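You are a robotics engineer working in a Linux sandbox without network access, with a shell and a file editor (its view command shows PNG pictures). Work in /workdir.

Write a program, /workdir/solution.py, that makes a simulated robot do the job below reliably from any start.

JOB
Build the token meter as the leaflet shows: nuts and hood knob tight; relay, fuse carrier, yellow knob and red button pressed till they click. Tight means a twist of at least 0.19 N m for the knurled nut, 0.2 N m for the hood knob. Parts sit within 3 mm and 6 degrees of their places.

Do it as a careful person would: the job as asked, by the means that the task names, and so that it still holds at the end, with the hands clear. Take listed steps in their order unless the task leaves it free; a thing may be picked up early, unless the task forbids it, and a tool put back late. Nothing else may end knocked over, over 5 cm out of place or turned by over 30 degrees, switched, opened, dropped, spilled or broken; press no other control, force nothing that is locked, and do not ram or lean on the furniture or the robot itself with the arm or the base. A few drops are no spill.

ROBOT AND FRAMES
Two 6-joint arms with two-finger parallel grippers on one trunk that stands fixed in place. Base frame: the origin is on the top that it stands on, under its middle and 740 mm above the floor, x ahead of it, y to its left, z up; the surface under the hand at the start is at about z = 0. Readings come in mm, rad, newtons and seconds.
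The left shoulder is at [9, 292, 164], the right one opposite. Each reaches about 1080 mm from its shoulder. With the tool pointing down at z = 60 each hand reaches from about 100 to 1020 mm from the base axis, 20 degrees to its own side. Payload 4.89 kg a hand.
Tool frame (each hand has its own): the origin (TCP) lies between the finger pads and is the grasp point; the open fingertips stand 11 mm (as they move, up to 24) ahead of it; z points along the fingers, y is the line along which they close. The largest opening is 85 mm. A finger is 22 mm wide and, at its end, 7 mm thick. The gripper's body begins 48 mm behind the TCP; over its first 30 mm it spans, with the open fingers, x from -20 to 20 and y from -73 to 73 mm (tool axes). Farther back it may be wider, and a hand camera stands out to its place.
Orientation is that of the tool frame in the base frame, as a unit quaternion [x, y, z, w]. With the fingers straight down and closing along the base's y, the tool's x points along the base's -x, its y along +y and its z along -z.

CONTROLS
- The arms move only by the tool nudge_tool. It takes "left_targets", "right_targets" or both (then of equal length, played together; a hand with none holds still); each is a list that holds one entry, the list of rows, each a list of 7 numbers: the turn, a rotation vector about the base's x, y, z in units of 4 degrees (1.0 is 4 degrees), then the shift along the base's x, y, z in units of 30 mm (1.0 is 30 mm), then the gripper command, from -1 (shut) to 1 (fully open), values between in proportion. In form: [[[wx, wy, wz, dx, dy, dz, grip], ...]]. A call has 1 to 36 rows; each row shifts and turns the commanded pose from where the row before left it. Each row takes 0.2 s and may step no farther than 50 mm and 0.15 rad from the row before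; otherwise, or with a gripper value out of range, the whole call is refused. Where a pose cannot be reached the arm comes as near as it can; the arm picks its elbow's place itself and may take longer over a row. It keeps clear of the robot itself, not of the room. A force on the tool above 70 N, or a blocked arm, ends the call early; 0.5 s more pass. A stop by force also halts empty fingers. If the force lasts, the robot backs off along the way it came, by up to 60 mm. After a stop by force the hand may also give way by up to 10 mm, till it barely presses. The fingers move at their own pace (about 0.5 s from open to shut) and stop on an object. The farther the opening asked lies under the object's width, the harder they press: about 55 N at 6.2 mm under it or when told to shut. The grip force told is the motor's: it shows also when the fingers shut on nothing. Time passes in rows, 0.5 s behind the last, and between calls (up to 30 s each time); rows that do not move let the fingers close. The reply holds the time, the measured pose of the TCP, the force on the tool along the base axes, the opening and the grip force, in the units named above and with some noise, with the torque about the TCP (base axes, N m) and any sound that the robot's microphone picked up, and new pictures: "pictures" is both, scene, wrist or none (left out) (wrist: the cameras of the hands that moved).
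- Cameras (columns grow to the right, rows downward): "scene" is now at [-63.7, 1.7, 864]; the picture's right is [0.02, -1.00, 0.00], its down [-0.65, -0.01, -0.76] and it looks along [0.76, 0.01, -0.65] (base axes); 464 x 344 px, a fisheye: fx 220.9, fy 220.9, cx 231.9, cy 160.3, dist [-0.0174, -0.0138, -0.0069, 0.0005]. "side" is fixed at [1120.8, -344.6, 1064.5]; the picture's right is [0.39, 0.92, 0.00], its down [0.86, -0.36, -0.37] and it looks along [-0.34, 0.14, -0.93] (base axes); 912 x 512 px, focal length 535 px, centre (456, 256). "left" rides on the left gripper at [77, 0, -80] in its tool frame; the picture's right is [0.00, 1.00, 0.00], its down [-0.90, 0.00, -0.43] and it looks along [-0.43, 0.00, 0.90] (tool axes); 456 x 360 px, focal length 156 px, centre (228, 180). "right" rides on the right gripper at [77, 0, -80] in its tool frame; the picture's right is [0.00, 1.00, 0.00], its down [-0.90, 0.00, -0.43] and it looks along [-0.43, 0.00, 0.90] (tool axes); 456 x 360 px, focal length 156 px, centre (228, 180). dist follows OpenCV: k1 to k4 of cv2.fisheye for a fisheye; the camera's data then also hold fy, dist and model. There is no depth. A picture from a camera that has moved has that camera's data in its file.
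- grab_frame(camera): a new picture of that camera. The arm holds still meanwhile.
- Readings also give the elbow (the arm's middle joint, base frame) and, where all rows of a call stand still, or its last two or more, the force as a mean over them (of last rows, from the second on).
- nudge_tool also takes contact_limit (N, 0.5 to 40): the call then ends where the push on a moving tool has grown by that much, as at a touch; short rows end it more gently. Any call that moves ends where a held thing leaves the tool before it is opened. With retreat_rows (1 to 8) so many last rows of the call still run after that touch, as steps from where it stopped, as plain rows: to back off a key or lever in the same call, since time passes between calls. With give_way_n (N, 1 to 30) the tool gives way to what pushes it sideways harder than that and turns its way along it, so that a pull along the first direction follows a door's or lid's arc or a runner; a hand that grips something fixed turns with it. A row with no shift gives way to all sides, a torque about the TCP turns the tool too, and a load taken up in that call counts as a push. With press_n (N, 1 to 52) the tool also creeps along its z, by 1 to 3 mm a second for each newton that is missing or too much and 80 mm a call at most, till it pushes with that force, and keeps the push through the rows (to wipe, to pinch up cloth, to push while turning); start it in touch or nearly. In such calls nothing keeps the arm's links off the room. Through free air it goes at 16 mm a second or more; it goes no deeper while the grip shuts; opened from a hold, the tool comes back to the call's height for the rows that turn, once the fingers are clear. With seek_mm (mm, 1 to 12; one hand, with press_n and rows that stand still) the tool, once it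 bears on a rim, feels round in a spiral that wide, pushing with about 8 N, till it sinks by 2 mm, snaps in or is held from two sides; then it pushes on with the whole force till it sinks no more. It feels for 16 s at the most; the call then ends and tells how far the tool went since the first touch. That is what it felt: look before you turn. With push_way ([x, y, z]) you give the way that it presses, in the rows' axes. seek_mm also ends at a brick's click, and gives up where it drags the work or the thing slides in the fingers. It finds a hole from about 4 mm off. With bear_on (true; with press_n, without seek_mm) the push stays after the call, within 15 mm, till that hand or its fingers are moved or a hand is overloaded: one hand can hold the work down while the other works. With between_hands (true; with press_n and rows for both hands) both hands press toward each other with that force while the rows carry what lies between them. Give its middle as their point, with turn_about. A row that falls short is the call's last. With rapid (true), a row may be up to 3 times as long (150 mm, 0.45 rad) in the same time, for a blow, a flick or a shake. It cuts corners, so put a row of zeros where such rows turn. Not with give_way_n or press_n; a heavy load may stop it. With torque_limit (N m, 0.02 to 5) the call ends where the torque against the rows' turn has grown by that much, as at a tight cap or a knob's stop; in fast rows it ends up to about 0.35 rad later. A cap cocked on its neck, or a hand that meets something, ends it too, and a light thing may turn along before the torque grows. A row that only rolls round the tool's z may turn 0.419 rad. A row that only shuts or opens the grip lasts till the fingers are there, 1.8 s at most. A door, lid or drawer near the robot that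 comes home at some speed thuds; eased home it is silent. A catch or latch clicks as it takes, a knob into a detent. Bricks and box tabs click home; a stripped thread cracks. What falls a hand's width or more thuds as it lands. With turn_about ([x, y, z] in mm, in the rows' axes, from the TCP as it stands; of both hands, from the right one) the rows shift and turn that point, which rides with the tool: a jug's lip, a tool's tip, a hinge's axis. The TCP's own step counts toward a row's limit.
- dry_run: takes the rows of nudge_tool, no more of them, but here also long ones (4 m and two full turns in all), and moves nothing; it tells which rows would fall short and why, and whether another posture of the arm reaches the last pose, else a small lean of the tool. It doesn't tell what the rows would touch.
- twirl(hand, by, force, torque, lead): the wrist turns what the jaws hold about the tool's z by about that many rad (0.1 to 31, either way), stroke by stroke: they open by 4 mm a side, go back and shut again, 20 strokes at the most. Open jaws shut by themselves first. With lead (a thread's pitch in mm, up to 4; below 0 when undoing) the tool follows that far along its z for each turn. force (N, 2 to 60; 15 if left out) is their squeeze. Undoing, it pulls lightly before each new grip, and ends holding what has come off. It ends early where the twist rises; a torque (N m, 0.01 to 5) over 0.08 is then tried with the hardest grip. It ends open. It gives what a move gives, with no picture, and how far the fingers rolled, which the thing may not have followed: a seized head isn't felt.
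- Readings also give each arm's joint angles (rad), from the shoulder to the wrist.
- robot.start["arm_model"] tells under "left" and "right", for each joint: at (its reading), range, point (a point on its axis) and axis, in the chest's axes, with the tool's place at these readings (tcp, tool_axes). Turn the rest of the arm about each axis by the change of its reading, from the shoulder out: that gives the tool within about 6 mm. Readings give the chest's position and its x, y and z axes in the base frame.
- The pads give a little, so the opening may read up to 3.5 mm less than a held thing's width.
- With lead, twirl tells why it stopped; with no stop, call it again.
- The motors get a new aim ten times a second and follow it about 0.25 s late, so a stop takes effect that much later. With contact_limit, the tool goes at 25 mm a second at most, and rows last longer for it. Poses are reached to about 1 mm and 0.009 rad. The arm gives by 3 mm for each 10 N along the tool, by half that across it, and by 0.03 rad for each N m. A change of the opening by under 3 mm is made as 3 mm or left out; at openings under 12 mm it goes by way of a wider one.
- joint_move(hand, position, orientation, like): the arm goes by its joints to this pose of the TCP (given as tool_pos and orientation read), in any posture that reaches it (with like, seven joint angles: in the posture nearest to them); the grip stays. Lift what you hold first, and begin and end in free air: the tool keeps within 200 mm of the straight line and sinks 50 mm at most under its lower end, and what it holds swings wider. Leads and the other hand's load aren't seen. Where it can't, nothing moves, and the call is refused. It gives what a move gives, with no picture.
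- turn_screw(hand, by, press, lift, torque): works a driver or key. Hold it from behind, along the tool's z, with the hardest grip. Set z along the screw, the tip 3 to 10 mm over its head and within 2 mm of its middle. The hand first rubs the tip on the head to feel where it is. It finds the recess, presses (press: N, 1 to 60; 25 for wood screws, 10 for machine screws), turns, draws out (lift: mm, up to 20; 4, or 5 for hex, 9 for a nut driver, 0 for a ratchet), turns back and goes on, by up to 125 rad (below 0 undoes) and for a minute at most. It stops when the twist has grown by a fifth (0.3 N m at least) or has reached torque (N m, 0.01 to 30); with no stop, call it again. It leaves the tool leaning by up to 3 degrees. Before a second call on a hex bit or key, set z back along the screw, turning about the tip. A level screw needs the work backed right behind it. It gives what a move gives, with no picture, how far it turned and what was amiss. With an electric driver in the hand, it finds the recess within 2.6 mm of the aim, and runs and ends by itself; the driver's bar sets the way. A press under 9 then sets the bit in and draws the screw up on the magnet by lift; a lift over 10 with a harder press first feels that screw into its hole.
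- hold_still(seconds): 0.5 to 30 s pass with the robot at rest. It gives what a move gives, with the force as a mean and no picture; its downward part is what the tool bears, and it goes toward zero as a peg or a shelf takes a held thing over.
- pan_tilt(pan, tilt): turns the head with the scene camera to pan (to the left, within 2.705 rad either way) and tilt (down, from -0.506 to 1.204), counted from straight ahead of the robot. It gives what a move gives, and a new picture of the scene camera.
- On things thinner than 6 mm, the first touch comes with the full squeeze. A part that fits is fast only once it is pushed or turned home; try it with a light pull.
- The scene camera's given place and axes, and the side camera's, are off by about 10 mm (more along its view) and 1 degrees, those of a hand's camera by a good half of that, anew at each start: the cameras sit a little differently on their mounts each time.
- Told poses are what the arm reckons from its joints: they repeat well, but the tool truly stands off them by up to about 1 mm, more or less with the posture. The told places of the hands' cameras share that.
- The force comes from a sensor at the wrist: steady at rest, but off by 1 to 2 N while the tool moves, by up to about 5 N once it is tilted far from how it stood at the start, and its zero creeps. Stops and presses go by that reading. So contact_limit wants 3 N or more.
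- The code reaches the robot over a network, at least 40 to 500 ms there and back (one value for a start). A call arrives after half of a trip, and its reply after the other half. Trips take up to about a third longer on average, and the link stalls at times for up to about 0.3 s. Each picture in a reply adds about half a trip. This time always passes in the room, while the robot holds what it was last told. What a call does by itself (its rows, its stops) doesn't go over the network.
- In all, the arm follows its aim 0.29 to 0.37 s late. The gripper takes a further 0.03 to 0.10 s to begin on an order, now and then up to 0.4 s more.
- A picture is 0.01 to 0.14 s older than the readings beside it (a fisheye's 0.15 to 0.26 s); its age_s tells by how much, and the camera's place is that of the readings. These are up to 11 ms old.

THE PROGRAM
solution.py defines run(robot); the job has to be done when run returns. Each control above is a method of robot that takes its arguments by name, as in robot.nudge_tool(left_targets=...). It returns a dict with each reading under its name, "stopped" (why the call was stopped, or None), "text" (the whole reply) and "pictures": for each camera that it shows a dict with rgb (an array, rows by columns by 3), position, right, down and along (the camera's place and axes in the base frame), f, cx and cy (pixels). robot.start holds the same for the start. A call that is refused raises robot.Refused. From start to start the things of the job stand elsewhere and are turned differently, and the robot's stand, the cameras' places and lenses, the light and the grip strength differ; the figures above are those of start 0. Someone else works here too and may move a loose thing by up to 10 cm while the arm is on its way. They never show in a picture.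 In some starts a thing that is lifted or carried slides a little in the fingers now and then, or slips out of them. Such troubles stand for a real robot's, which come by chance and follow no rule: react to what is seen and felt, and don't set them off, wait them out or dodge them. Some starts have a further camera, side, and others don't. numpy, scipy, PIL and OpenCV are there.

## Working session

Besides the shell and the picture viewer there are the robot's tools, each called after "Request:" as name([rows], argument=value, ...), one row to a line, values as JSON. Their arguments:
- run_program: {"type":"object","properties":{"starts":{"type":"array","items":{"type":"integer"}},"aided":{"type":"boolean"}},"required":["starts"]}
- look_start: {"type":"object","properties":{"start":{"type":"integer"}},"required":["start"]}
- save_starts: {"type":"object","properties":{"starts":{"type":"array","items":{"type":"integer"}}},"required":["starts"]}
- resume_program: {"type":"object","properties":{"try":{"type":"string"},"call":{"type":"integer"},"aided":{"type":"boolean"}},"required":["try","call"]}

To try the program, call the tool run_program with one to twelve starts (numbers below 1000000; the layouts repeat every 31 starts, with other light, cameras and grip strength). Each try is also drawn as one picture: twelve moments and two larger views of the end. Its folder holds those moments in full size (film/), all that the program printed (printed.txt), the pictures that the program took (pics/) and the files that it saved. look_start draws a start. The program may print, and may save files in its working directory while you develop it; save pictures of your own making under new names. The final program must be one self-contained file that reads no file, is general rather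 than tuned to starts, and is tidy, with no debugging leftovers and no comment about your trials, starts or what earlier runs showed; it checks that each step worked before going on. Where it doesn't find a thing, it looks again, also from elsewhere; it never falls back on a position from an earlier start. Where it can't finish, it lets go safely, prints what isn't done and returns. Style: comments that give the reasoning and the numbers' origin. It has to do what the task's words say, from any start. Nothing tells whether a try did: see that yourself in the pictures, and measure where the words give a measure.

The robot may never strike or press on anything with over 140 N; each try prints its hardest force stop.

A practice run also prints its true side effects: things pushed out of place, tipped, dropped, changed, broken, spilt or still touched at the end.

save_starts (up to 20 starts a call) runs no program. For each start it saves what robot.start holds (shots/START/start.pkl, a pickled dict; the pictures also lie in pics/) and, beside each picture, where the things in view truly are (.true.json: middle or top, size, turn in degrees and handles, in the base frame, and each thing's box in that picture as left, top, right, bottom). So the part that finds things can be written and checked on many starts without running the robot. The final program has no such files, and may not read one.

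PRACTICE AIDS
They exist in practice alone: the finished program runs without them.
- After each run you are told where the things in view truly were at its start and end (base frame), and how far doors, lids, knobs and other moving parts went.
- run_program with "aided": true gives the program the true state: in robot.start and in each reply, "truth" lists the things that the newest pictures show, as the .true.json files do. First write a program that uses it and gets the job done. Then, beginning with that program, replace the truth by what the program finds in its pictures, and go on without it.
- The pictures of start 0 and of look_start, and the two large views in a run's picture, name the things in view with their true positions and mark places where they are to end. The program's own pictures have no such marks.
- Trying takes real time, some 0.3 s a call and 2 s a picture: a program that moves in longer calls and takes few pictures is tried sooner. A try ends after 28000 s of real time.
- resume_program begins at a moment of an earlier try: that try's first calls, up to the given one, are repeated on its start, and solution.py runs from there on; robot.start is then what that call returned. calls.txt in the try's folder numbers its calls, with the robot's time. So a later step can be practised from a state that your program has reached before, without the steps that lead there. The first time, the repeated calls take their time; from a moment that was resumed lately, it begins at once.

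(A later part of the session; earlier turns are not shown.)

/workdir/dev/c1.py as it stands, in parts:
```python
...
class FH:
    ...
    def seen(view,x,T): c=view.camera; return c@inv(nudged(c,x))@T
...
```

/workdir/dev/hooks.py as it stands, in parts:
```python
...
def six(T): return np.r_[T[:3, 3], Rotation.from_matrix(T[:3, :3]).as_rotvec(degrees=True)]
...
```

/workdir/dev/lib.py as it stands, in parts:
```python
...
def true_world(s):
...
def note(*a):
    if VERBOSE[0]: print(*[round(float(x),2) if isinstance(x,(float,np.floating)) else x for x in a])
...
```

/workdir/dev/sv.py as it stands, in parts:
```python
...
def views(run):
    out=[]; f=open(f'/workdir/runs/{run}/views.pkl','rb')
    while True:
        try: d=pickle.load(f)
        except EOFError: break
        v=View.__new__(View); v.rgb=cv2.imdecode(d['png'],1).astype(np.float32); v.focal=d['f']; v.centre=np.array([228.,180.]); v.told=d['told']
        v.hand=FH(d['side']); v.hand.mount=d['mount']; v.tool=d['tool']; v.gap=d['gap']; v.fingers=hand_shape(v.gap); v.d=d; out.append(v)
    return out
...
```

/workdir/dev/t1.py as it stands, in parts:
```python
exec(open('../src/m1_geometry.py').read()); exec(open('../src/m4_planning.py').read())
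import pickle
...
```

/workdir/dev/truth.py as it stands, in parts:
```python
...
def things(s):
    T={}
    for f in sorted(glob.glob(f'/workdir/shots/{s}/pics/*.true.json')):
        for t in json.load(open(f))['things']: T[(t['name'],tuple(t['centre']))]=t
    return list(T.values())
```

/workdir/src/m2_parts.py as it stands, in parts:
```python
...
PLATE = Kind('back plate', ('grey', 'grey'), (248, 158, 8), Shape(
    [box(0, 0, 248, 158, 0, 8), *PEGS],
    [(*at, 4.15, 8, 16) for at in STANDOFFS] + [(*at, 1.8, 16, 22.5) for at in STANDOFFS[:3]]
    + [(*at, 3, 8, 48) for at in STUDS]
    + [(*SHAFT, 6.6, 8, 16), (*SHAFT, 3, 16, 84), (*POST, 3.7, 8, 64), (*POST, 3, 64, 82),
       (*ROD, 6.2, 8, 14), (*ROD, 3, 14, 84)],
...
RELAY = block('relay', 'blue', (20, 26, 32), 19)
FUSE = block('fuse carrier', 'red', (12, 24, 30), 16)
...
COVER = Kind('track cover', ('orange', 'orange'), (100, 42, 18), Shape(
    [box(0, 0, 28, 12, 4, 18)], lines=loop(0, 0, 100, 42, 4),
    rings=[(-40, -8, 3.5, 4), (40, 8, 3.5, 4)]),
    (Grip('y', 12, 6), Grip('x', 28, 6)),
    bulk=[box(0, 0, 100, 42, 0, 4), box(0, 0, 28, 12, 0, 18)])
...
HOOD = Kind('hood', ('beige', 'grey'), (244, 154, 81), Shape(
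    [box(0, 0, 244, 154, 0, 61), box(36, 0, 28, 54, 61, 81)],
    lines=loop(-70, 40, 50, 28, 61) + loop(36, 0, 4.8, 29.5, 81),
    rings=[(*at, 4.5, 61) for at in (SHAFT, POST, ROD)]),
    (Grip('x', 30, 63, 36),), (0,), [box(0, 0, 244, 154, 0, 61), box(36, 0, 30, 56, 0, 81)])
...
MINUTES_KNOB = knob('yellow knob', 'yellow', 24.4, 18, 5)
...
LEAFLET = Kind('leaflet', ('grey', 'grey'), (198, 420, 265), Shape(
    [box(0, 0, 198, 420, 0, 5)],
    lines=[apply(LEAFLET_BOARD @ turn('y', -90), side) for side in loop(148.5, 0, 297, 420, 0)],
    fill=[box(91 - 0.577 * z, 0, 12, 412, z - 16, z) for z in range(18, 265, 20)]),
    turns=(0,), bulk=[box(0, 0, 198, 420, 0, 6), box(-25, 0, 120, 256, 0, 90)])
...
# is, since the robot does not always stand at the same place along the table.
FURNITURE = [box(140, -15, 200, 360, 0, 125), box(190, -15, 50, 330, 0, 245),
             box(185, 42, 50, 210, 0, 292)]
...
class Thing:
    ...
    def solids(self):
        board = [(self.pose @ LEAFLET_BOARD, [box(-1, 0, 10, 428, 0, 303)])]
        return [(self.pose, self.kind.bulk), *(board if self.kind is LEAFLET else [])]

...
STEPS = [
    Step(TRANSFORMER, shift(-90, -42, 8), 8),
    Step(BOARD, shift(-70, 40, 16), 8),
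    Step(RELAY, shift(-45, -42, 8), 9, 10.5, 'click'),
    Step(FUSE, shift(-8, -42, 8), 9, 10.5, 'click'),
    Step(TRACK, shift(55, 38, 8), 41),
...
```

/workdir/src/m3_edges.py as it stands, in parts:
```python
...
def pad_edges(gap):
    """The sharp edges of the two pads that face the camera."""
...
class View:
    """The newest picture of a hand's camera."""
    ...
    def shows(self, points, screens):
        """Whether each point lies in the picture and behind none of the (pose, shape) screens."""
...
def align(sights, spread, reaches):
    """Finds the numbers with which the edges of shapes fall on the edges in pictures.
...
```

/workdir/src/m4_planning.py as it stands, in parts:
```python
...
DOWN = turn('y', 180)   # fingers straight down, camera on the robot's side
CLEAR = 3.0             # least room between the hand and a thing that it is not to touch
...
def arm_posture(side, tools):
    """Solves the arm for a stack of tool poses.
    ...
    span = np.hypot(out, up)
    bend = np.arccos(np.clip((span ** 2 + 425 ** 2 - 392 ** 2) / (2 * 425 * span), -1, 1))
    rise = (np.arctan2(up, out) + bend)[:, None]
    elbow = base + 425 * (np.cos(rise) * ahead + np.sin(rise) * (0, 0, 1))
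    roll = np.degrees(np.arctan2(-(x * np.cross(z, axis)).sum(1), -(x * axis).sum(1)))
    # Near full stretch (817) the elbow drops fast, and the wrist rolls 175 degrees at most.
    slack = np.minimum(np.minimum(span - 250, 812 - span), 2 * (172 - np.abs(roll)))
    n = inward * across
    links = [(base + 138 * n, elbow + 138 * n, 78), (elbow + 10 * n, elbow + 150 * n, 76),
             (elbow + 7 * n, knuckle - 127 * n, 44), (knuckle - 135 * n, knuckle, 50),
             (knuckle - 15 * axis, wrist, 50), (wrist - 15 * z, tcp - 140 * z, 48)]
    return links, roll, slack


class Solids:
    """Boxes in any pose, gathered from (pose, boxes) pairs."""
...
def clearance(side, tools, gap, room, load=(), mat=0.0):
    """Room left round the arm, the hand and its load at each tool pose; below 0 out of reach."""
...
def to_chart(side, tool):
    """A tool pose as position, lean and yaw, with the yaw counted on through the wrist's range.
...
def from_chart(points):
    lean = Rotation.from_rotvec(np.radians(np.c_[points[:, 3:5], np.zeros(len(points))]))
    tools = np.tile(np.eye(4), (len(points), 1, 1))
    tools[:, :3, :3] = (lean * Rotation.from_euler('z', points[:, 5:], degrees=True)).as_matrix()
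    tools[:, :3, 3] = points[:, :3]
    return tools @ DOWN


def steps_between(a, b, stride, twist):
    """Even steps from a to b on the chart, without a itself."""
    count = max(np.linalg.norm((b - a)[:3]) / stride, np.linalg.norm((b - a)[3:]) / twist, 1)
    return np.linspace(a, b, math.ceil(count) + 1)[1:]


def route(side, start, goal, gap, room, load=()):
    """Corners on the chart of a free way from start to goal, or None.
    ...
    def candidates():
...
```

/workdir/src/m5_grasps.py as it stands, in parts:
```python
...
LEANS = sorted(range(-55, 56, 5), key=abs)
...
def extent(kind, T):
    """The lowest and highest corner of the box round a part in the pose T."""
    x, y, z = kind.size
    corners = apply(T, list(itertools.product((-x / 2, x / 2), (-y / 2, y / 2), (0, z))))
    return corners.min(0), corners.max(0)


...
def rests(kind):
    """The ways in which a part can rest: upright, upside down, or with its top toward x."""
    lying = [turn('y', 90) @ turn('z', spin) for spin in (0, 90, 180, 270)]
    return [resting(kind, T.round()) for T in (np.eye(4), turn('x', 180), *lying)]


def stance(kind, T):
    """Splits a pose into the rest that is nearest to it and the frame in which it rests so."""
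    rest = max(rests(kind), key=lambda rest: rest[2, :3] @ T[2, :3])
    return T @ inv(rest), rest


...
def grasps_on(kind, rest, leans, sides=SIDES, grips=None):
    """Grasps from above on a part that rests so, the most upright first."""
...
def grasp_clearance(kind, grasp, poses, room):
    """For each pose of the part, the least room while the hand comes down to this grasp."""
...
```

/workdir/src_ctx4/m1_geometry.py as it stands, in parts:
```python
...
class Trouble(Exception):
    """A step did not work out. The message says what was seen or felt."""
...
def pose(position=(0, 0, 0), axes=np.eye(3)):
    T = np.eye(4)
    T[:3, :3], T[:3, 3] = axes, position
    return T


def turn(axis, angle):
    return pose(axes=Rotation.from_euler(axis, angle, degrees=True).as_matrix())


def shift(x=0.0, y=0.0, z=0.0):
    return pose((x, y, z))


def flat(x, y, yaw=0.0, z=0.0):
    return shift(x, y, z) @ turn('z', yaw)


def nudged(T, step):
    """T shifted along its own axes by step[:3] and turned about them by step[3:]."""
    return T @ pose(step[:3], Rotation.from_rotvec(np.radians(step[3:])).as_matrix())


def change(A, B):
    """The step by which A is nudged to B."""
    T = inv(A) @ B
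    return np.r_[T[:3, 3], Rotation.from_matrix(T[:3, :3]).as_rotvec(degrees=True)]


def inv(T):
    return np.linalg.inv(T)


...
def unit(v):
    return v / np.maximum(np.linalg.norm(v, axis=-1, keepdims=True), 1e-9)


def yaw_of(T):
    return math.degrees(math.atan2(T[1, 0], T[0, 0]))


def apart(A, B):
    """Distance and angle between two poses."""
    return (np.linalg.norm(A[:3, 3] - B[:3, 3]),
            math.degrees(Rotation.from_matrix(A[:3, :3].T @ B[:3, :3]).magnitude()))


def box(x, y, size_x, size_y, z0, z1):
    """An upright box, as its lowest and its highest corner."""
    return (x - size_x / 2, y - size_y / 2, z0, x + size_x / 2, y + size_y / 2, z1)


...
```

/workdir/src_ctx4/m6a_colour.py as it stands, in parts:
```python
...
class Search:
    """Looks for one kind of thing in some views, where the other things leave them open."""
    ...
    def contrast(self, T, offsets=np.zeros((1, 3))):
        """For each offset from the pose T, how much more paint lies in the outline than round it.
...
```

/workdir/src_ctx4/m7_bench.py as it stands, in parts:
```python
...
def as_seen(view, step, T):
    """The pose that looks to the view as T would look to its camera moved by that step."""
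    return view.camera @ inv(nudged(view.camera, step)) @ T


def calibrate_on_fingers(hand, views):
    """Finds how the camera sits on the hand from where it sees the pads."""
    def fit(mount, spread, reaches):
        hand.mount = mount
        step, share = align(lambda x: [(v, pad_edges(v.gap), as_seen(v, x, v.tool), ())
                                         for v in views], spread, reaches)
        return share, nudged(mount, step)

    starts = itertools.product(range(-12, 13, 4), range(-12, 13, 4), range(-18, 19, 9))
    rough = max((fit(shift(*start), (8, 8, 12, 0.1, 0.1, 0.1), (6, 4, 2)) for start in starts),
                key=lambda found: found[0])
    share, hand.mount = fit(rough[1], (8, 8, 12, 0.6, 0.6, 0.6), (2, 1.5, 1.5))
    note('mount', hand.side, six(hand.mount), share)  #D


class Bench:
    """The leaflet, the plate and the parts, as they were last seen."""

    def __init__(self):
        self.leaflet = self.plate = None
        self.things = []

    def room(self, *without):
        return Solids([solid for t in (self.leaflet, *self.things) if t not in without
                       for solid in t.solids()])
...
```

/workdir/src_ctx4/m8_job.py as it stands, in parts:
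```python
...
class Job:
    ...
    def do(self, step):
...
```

```bash
cd /workdir && cat > /tmp/m6.py <<'E'


# ---------------------------------------------------------------- one hand

class Hand:
    """Moves one arm and keeps its last readings."""

    def __init__(self, robot, side):
        self.robot, self.side = robot, side
        self.opening = 85.0
        self.mount = np.eye(4)   # how the camera truly sits, seen from where it is told to be
        self.load = []           # the pose in the tool frame and the boxes of what it holds
        self.clicked = False
        self.read(robot.start)
        self.aim = self.tool

    def read(self, reply):
        self.reply = reply
        axes = Rotation.from_quat(reply[f'{self.side}_orientation']).as_matrix()
        self.tool = pose(reply[f'{self.side}_tool_pos'], axes)
        self.gap = reply[f'{self.side}_finger_gap']
        self.force = np.array(reply[f'{self.side}_ft_force'])
        # A push fit snaps as it goes home and pops as it comes out again.
        for sound in re.findall(r'\b(snap|pop)\b', reply['text']):
            self.clicked = sound == 'snap'

    def row(self, a, b):
        spin = Rotation.from_matrix(b[:3, :3] @ a[:3, :3].T).as_rotvec(degrees=True)
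        return [*(spin / 4).tolist(), *((b - a)[:3, 3] / 30).tolist(), self.opening / 42.5 - 1]

    def send(self, tools, pictures=None, **limit):
        """Runs through the poses, one row each. Returns whether the limit ended it early."""
        for first in range(0, len(tools), 36):
            batch = tools[first:first + 36]
            options = {f'{self.side}_targets': [list(map(self.row, [self.aim, *batch], batch))]}
            if pictures and first + 36 >= len(tools):
                options['pictures'] = pictures
            self.read(self.robot.nudge_tool(**options, **limit))
            stopped = self.reply['stopped'] or ''
            self.follow(batch[-1], stopped)
            if 'asked' in stopped:
                return True
            if 'left the tool' in stopped:
                raise Slipped(f'the part slipped out of the {self.side} hand')
            if stopped:
                raise Trouble(stopped)
        return False

    def follow(self, goal, stopped):
        """Keeps track of the pose that the motors aim at, since rows count from there."""
        if "row's line" in stopped:
            a, b, at = (to_chart(self.side, T) for T in (self.aim, goal, self.tool))
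            self.aim = from_chart(np.array([a + unit(b - a) * (unit(b - a) @ (at - a))]))[0]
        elif stopped or np.linalg.norm(self.force) < 3 < apart(goal, self.tool)[0]:
            note('resync', apart(goal, self.tool))  #D
            self.aim = self.tool
        else:
            self.aim = goal

    def move(self, goal, stride=20, **options):
        a, b = to_chart(self.side, self.aim), to_chart(self.side, goal)
        return self.send(from_chart(steps_between(a, b, stride, 6)), **options)

    def rise(self, height, stride=10, **options):
        return self.move(shift(z=height) @ self.aim, stride, **options)

    def lower(self, height, limit=5):
        """Goes straight down till the TCP is at that height. Returns whether it felt a touch."""
        return self.rise(height - self.tool[2, 3], 2, contact_limit=limit)

    def roll(self, angle, stride, **limit):
        """Rolls the wrist to that angle. Returns how far it turned."""
        before = arm_posture(self.side, self.aim[None])[1][0]
        turns = np.linspace(0, angle - before, math.ceil(abs(angle - before) / stride) + 2)[1:]
        stopped = self.send([self.aim @ turn('z', a) for a in turns], **limit)
        return arm_posture(self.side, self.aim[None])[1][0] - before, stopped

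    def grip(self, opening, **options):
        self.opening = min(max(opening, 0.0), 85.0)
        self.send([self.aim] * 2, **options)

    def settle(self, goal, stride=8):
        """Goes to the goal and makes up for the miss. The joints step by about 1 mm at the tool."""
        self.move(goal, stride)
        for _ in range(3):
            if np.hypot(*(goal - self.tool)[:2, 3]) < 0.55 and apart(self.tool, goal)[1] < 0.6:
                break
            self.move(nudged(self.aim, 0.8 * change(self.tool, goal)))

    def press(self, most, deepest):
        """Pushes down till a click, that force or that height of the TCP, and eases off again.

        The arm gives about 1 mm for each 2 N, so a stroke of 3 mm adds 6 N at most.
        """
        for _ in range(20):
            if self.clicked or self.force[2] > most or self.tool[2, 3] < deepest:
                break
            self.rise(-3, 1)
        for _ in range(4):
            if self.force[2] > 4:
                self.rise(self.force[2] / 2 - 1, 3)

    def travel(self, goal, room, **options):
        """Goes to the goal by a way that is clear of the room."""
        corners = route(self.side, self.aim, goal, max(self.gap, self.opening), room, self.load)
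        if corners is None:
            raise Trouble(f'the {self.side} hand has no free way to {goal[:3, 3].round()}')
        tools = []
        for a, b in zip(corners, corners[1:]):
            # The arm follows 0.3 s late and would cut a corner at which the rows do not wait.
            leg = list(from_chart(steps_between(a, b, 25 if self.load else 35, 6)))
            tools += leg + leg[-1:]
        self.send(tools, **options)

    def look(self, tools, room):
        """Takes a picture from the first of these poses that has room."""
        for tool in tools:
            if clearance(self.side, tool, self.opening, room, self.load)[0] > 2 * CLEAR:
                self.travel(tool, room, pictures='wrist')
                return View(self)
        raise Trouble(f'the {self.side} hand has no room for a look')
E
cat > /tmp/m7.py <<'E'


# ---------------------------------------------------------------- what stands where

AREA = ((440, 1040), (-760, 400))   # where the hands can work, in x and y
SURE = 0.9                          # a match this good is the part; see Bench.match


def as_seen(view, step, T):
    """The pose that looks to the view as T would look to its camera moved by that step."""
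    return view.camera @ inv(nudged(view.camera, step)) @ T


def calibrate_on_fingers(hand, views):
    """Finds how the camera sits on the hand from where it sees the pads."""
    def fit(mount, spread, reaches):
        hand.mount = mount
        step, share = align(lambda x: [(view, pad_edges(view.gap), as_seen(view, x, view.tool), ())
                                       for view in views], spread, reaches)
        return share, nudged(mount, step)

    starts = itertools.product(range(-12, 13, 4), range(-12, 13, 4), range(-18, 19, 9))
    rough = max((fit(shift(*start), (8, 8, 12, 0.1, 0.1, 0.1), (6, 4, 2)) for start in starts),
                key=lambda found: found[0])
    share, hand.mount = fit(rough[1], (8, 8, 12, 0.6, 0.6, 0.6), (2, 1.5, 1.5))
    note('mount', hand.side, six(hand.mount), share)  #D


def around(point, reach=170):
    return [(at - reach, at + reach) for at in point[:2]]


class Bench:
    """The leaflet, the plate and the parts, as they were last seen."""

    def __init__(self):
        self.leaflet = self.plate = None
        self.things = []

    def fitted(self):
        return [thing for thing in self.things if thing.fitted]

    def loose(self):
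        return [thing for thing in self.things if not thing.fitted]

    def room(self, *without):
        """All that the arms keep clear of. Till the leaflet is found it may be anywhere."""
        leaflet = (self.leaflet.solids() if self.leaflet
                   else [(np.eye(4), [box(700, 0, 740, 1600, 0, 275)])])
        return Solids([(np.eye(4), FURNITURE), *leaflet,
                       *(solid for t in self.things if t not in without for solid in t.solids())])

    def screens(self, view, thing, T):
        """What may hide the thing, if it stood in the pose T."""
        near = [t for t in self.things if t is not thing
                and apart(t.pose, T)[0] < 60 + max(t.kind.size) + max(thing.kind.size)]
        return [(view.tool, view.fingers), *((t.pose, t.kind.shape) for t in near)]

    def refine(self, thing, T, views, reaches):
        """Fits the thing's edges, starting from T. Returns its pose and the share of them found."""
        frame, rest = stance(thing.kind, T)
        spread = (5, 5, 4, 12, 12, 5) if thing.tumbled else (5, 5, 0.1, 0.01, 0.01, 5)
        if not thing.tumbled:
            frame = flat(*frame[:2, 3], yaw_of(frame))
        screens = [self.screens(view, thing, T) for view in views]
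        step, share = align(lambda x: [(view, thing.kind.shape, nudged(frame, x) @ rest, hiding)
                                       for view, hiding in zip(views, screens)], spread, reaches)
        return nudged(frame, step) @ rest, share

    def search(self, thing, views):
        """A search by colour in which the other things that could mislead it are blanked out."""
        paints = set(thing.kind.paints)
        others = [t for t in self.things if t is not thing and not (t.fitted and thing.fitted)
                  and not (t.fitted and thing.tumbled and not paints & set(t.kind.paints))]
        leaflet = [self.leaflet] if self.leaflet and thing is not self.leaflet else []
        return Search(thing.kind, views, others + leaflet)

    def match(self, thing, T, search):
        """How well colours and edges agree with a pose near T, and that pose.

        The contrast counts twice and the share of edges once. Shadows and other things seldom
        pass 0.8, while the part itself gives about 1.5.
        """
        T, share = self.refine(thing, T, search.views, (5, 3, 2, 1.5))
        return 2 * search.contrast(T)[0] + share, T

    def find(self, thing, views, area, ways):
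        """The best match in the area. ways lists how the thing may rest, and at what height."""
        search, found = self.search(thing, views), [(0.0, thing.pose)]
        for T in search.candidates(area, ways):
            frame, rest = stance(thing.kind, T)
            # The colours alone hardly tell a quarter or half turn; the edges do.
            yaws = {RELAY: (0, 90), FUSE: (0, 90)}.get(thing.kind, (0, 180))
            for yaw in yaws[:1] if 180 in thing.kind.turns and 180 in yaws else yaws:
                found.append(self.match(thing, frame @ turn('z', yaw) @ rest, search))
        note('find', thing.kind.name, sorted(round(f[0], 2) for f in found)[::-1][:4], six(max(found, key=lambda match: match[0])[1]))  #D
        return max(found, key=lambda match: match[0])

    def take_stock(self, kinds, views):
        """Finds these parts anew, the large ones first. Returns the kinds that are doubtful."""
        self.things, doubtful = self.fitted(), []
        for kind in sorted(kinds, key=lambda kind: -np.prod(kind.size)):
            thing = Thing(kind, np.eye(4))
            ways = [(rests(kind)[k], 0) for k in ((2, 0) if kind in (RELAY, FUSE) else (0,))]
            score, thing.pose = self.find(thing, views, AREA, ways)
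            if score > 0.7 * SURE:
                self.things.append(thing)
            if score < SURE:
                doubtful.append(kind)
        return doubtful

    def recognise(self, thing, views):
        """Finds a loose part that stands as it did, where it was or nearby."""
        score, T = self.match(thing, thing.pose, self.search(thing, views))
        note('recognise', thing.kind.name, score, change(thing.pose, T))  #D
        if score < 1.3 * SURE:
            other = self.find(thing, views, around(T[:3, 3]), [(stance(thing.kind, T)[1], 0)])
            if other[0] > score + 0.2:
                score, T = other
        if score > SURE:
            thing.pose = T
        return score > SURE

    def recover(self, thing, views, area):
        """Finds a part that may lie any way up, on the mat or on the meter."""
        kind, thing.tumbled = thing.kind, True
        hood_on = any(t.kind is HOOD for t in self.fitted())
        # It cannot stay on a side that is much narrower than the part then is high.
        ways = [(rest, height) for k, rest in enumerate(rests(kind))
                for height in ((0, 69) if hood_on else (0, 8, 20, 34))
                for size in [extent(kind, rest)[1]] if k == 0 or size[2] < 4.2 * size[:2].min()]
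        score, T = self.find(thing, views, area, ways)
        frame, rest = stance(kind, T)
        note('recover', kind.name, score, six(frame), rest[2, :3])  #D
        if score > 0.8 * SURE:
            thing.pose = T
            thing.tumbled = frame[2, 3] > 4 or frame[2, 2] < math.cos(math.radians(8))
        return score > 0.8 * SURE

    def refresh(self, view, *known):
        """Looks for the other loose parts that are gone from where this view should show them."""
        for thing in self.loose():
            corners = np.array(list(itertools.product(*zip(*extent(thing.kind, thing.pose)))))
            if (thing not in known and not thing.tumbled and apart(view.camera, thing.pose)[0] < 380
                    and view.shows(corners, [(view.tool, view.fingers)]).all()
                    and Search(thing.kind, [view], []).contrast(thing.pose)[0] < 0.05):
                self.recognise(thing, [view])

    def move_meter(self, motion):
        for thing in self.fitted():
            thing.pose = motion @ thing.pose

    def measure_meter(self, views, reaches=(4, 2.5, 1.5, 1.5), camera=1e-3):
        """Fits the plate with all that is on it as one body. Returns whether it is there.

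        The arm's reckoning is off by up to 1 mm, differently in each posture, so the meter is
        measured anew from where the hand is to work. With views from several sides the camera's
        place on the hand is corrected as well.
        """
        guides = [(view, t, self.screens(view, t, t.pose)) for view in views
                  for t in self.fitted() if t.kind in (PLATE, HOOD)]
        plate = self.plate.pose

        def motion(x):
            return plate @ flat(*x[6:9], x[9] - plate[2, 3]) @ inv(plate)

        x, share = align(lambda x: [(view, t.kind.shape, as_seen(view, x[:6], motion(x) @ t.pose),
                                     hiding) for view, t, hiding in guides],
                         np.r_[camera * np.array((2, 2, 2, 0.4, 0.4, 0.4)), 2, 2, 1, 0.15], reaches)
        note('meter', x if camera > 0.1 else x[6:], share)  #D
        if share > 0.38:
            self.move_meter(motion(x))
            views[0].hand.mount = nudged(views[0].hand.mount, x[:6])
        return share > 0.38

    def find_meter(self, views):
        """Searches for the meter round where it was, by its hood if that is on."""
        guide = [t for t in self.fitted() if t.kind in (PLATE, HOOD)][-1]
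        ways = [(np.eye(4), guide.pose[2, 3])]
        probe = Thing(guide.kind, guide.pose, True)
        fitted, self.things = self.fitted(), self.loose()
        score, T = self.find(probe, views, around(guide.pose[:3, 3], 250), ways)
        self.things = fitted + self.things
        if score > 0.7 * SURE:
            self.move_meter(flat(*T[:2, 3], yaw_of(T), guide.pose[2, 3]) @ inv(guide.pose))
E
cat /tmp/a.txt /tmp/b.txt
```

```text
0 19 12  cover(970,-89) FAIL | sh cup(717,-526) FAIL | hood(830,85) l0>700,80 r0 | button(742,229) FAIL
1 23 15  cover(952,-164) FAIL | hood(700,128) l0>730,20 r0
2 26 17 sh cup(815,-675) FAIL | hood(631,173) l0>670,80 r0
3 24 17 sh cup(840,-412) FAIL | hood(717,186) l0>700,80 r0 | button(977,8) FAIL
4 24 16 sh cup(906,-365) FAIL | hood(831,240) l0>700,170 r-20 | button(939,311) FAIL
5 25 16 hood(726,26) r0
6 22 17 sh cup(916,-549) FAIL | hood(692,220) l0>700,80 r0 | button(917,237) FAIL
7 28 18 sh cup(668,-607) FAIL | hood(720,125) l0>700,50 r0
8 27 21 hood(682,75) r0
9 21 18 sh cup(743,-430) FAIL | hood(632,224) l0>640,80 r0 | button(893,-24) FAIL
10 22 23 sh cup(893,-449) FAIL | hood(620,229) l0>610,110 r0NOROUTE | button(863,107) FAIL
16 24 20 hood(816,154) l0>730,80 r-10
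17 23 16 sh cup(785,-493) FAIL | hood(758,263) l0>640,170 r0 | button(892,88) FAIL
18 22 16 sh cup(889,-383) FAIL | hood(692,250) l0>670,110 r0 | button(652,-28) FAIL
19 25 18 hood(727,154) l0>730,50 r0
20 25 21 sh cup(949,-565) FAIL | hood(652,223) l0>640,170 r0 | button(863,90) FAIL
21 27 19 hood(697,143) l0>730,20 r0
22 22 20 sh cup(933,-367) FAIL | hood(712,273) l0>700,80 r0 | button(902,123) FAIL | w knob(989,-216) FAIL
23 25 19 ed nut(958,35) FAIL | hood(780,73) l0>700,50 r0
24 27 14 hood(744,96) l0>730,50 r0
25 24 14  cover(956,-111) FAIL | hood(811,132) l0>670,80 r0
26 25 20 hood(640,136) r0 | w knob(993,-186) FAIL
27 27 14 hood(677,150) r-10
28 24 22 sh cup(766,-361) FAIL | hood(704,233) l0>640,80 r0 | button(997,259) FAIL
29 23 20  cover(935,-118) FAIL | hood(686,154) l0>730,50 r0
30 24 13 hood(783,96) l0>730,20 r0 | w knob(982,-656) FAIL
```

```bash
cd /workdir && kill -- -$(cat /tmp/bash_jobs.1000/55aebc164152/pid); tail -3 /tmp/a.txt; python3 - <<'E'
def sub(f,a,b,n=1):
    s=open(f).read(); assert s.count(a)>=1,(f,a); open(f,'w').write(s.replace(a,b) if n==0 else s.replace(a,b,n))
sub('src/m4_planning.py','''    links = [(base + 138 * n, elbow + 138 * n, 78), (elbow + 10 * n, elbow + 150 * n, 76),
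             (elbow + 7 * n, knuckle - 127 * n, 44), (knuckle - 135 * n, knuckle, 50),
             (knuckle - 15 * axis, wrist, 50), (wrist - 15 * z, tcp - 140 * z, 48)]''','''    links = [(base + 138 * n, elbow + 138 * n, 56), (elbow + 10 * n, elbow + 150 * n, 76),
             (0.25 * base + 0.75 * elbow + 138 * n, elbow + 138 * n, 78),
             (elbow + 7 * n, knuckle - 127 * n, 44), (knuckle - 135 * n, knuckle, 50),
             (knuckle - 15 * axis, wrist, 50), (wrist - 15 * z, tcp - 140 * z, 48)]''')
sub('src/m2_parts.py','box(190, -15, 50, 330, 0, 245)','box(192, -15, 40, 324, 0, 242)')
E
cd dev; export OMP_NUM_THREADS=1 OPENBLAS_NUM_THREADS=1; (timeout 500 python3 t2.py 0 15 > /tmp/a.txt 2>&1 &  timeout 500 python3 t2.py 15 31 > /tmp/b.txt 2>&1; wait); cat /tmp/a.txt /tmp/b.txt
```

```text
8 27 21 hood(682,75) r0
9 21 18 sh cup(743,-430) FAIL | hood(632,224) l0>640,80 r0 | button(893,-24) FAIL
10 22 23 sh cup(893,-449) FAIL | hood(620,229) l0>610,110 r0NOROUTE | button(863,107) FAIL
0 22 10  cover(970,-89) FAIL | hood(830,85) l0>760,80 r0
1 25 9 hood(700,128) l0>760,20 r0
2 27 14 hood(631,173) r0>640,80 r0
3 25 10 hood(717,186) r-10
4 25 10 hood(831,240) l0>700,170 r0
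5 25 10 hood(726,26) r0
6 26 11 hood(692,220) l0>760,80 r0
7 29 13 hood(720,125) l0>730,50 r0
8 26 12 hood(682,75) r0
9 23 11 hood(632,224) r0
10 24 11 hood(620,229) r0
11 24 13 hood(661,172) r0
12 24 9 hood(669,162) r0
13 27 13  cover(919,-49) l-30>940,-70 r-20>910,-280 r0 | hood(634,226) r-10
14 25 11 hood(673,184) r-10
15 25 11 hood(748,265) l0>730,140 r0
16 24 10 hood(816,154) l0>730,80 r0
17 26 13 hood(758,263) l0>700,140 r0
18 23 8 hood(692,250) r-30
19 23 6 hood(727,154) r20
20 29 15 hood(652,223) l0>700,170 r0
21 26 12 hood(697,143) l0>760,20 r0
22 26 13 hood(712,273) l0>730,80 r0 | w knob(989,-216) FAIL
23 26 10 hood(780,73) r20
24 26 11 hood(744,96) r-20
25 24 7 hood(811,132) l0>790,50 r0
26 25 14 hood(640,136) r0 | w knob(993,-186) FAIL
27 26 11 hood(677,150) r0
28 27 15 hood(704,233) l0>640,80 r0
29 23 7 hood(686,154) r-10
30 23 9 hood(783,96) r10 | w knob(982,-656) FAIL
```

```bash
cd /workdir && cp /tmp/m6.py src/m6_hand.py && cp /tmp/m7.py src/m7_bench.py && cd dev && export OMP_NUM_THREADS=1 OPENBLAS_NUM_THREADS=1; cat > t4.py <<'E'
from lib import *
for s,kind in ((0,COVER),(22,MINUTES_KNOB),(26,MINUTES_KNOB),(30,MINUTES_KNOB)):
    W,plate,leaf=true_world(s); th=[t for t in W if t.kind is kind][0]
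    k=[st.kind for st in STEPS].index(kind); done=[st.kind for st in STEPS[:k]]
    R={'leaf':Thing(LEAFLET,leaf).solids(),'furn':[(np.eye(4),FURNITURE)],'rest':[(plate,PLATE.bulk)]+[(t.pose,t.kind.bulk) for t in W if t is not th and t.kind not in done]}
    out=[]
    for g in grasps_on(kind,np.eye(4),LEANS):
        c=[grasp_clearance(kind,g,th.pose,Solids(r))[0] for r in R.values()]
        if min(c)>-25 and c[2]>0: out.append((round(min(c),1),g.side,g.lean,round(yaw_of(th.pose@g.tool@DOWN)),np.array(c)))
    print(s,six(leaf)[[0,1,5]],*sorted(out,key=lambda o:-o[0])[:3],sep='\n   ')
E
python3 t4.py
```

```text
0
   [ 486. -231.   -4.]
   (np.float64(-3.5), 'right', -40, -1, array([-3.52,  5.23, 13.44]))
   (np.float64(-3.5), 'right', 40, 179, array([-3.52,  5.23,  8.31]))
   (np.float64(-4.1), 'right', -35, -1, array([-4.15,  6.25, 15.32]))
22
   [ 480. -232.   -7.]
   (np.float64(8.0), 'right', -35, 15, array([ 8.03, 25.66, 15.37]))
   (np.float64(4.9), 'right', -30, 15, array([ 4.86, 25.7 , 25.7 ]))
   (np.float64(4.9), 'right', 30, -165, array([4.86, 5.57, 5.57]))
26
   [ 484. -240.    4.]
   (np.float64(4.7), 'right', -40, 6, array([ 4.72, 25.62, 14.92]))
   (np.float64(4.2), 'right', -35, 6, array([ 4.2 , 25.66, 25.66]))
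   (np.float64(4.0), 'right', -40, 21, array([ 3.98, 25.62, 14.92]))
30
   [ 495. -304.    0.]
   (np.float64(-0.2), 'right', -40, -11, array([-0.2 , 25.62, 25.62]))
   (np.float64(-0.2), 'right', 40, 169, array([-0.2 ,  5.44,  5.44]))
   (np.float64(-0.3), 'right', -35, -11, array([-0.27, 25.66, 25.66]))
```

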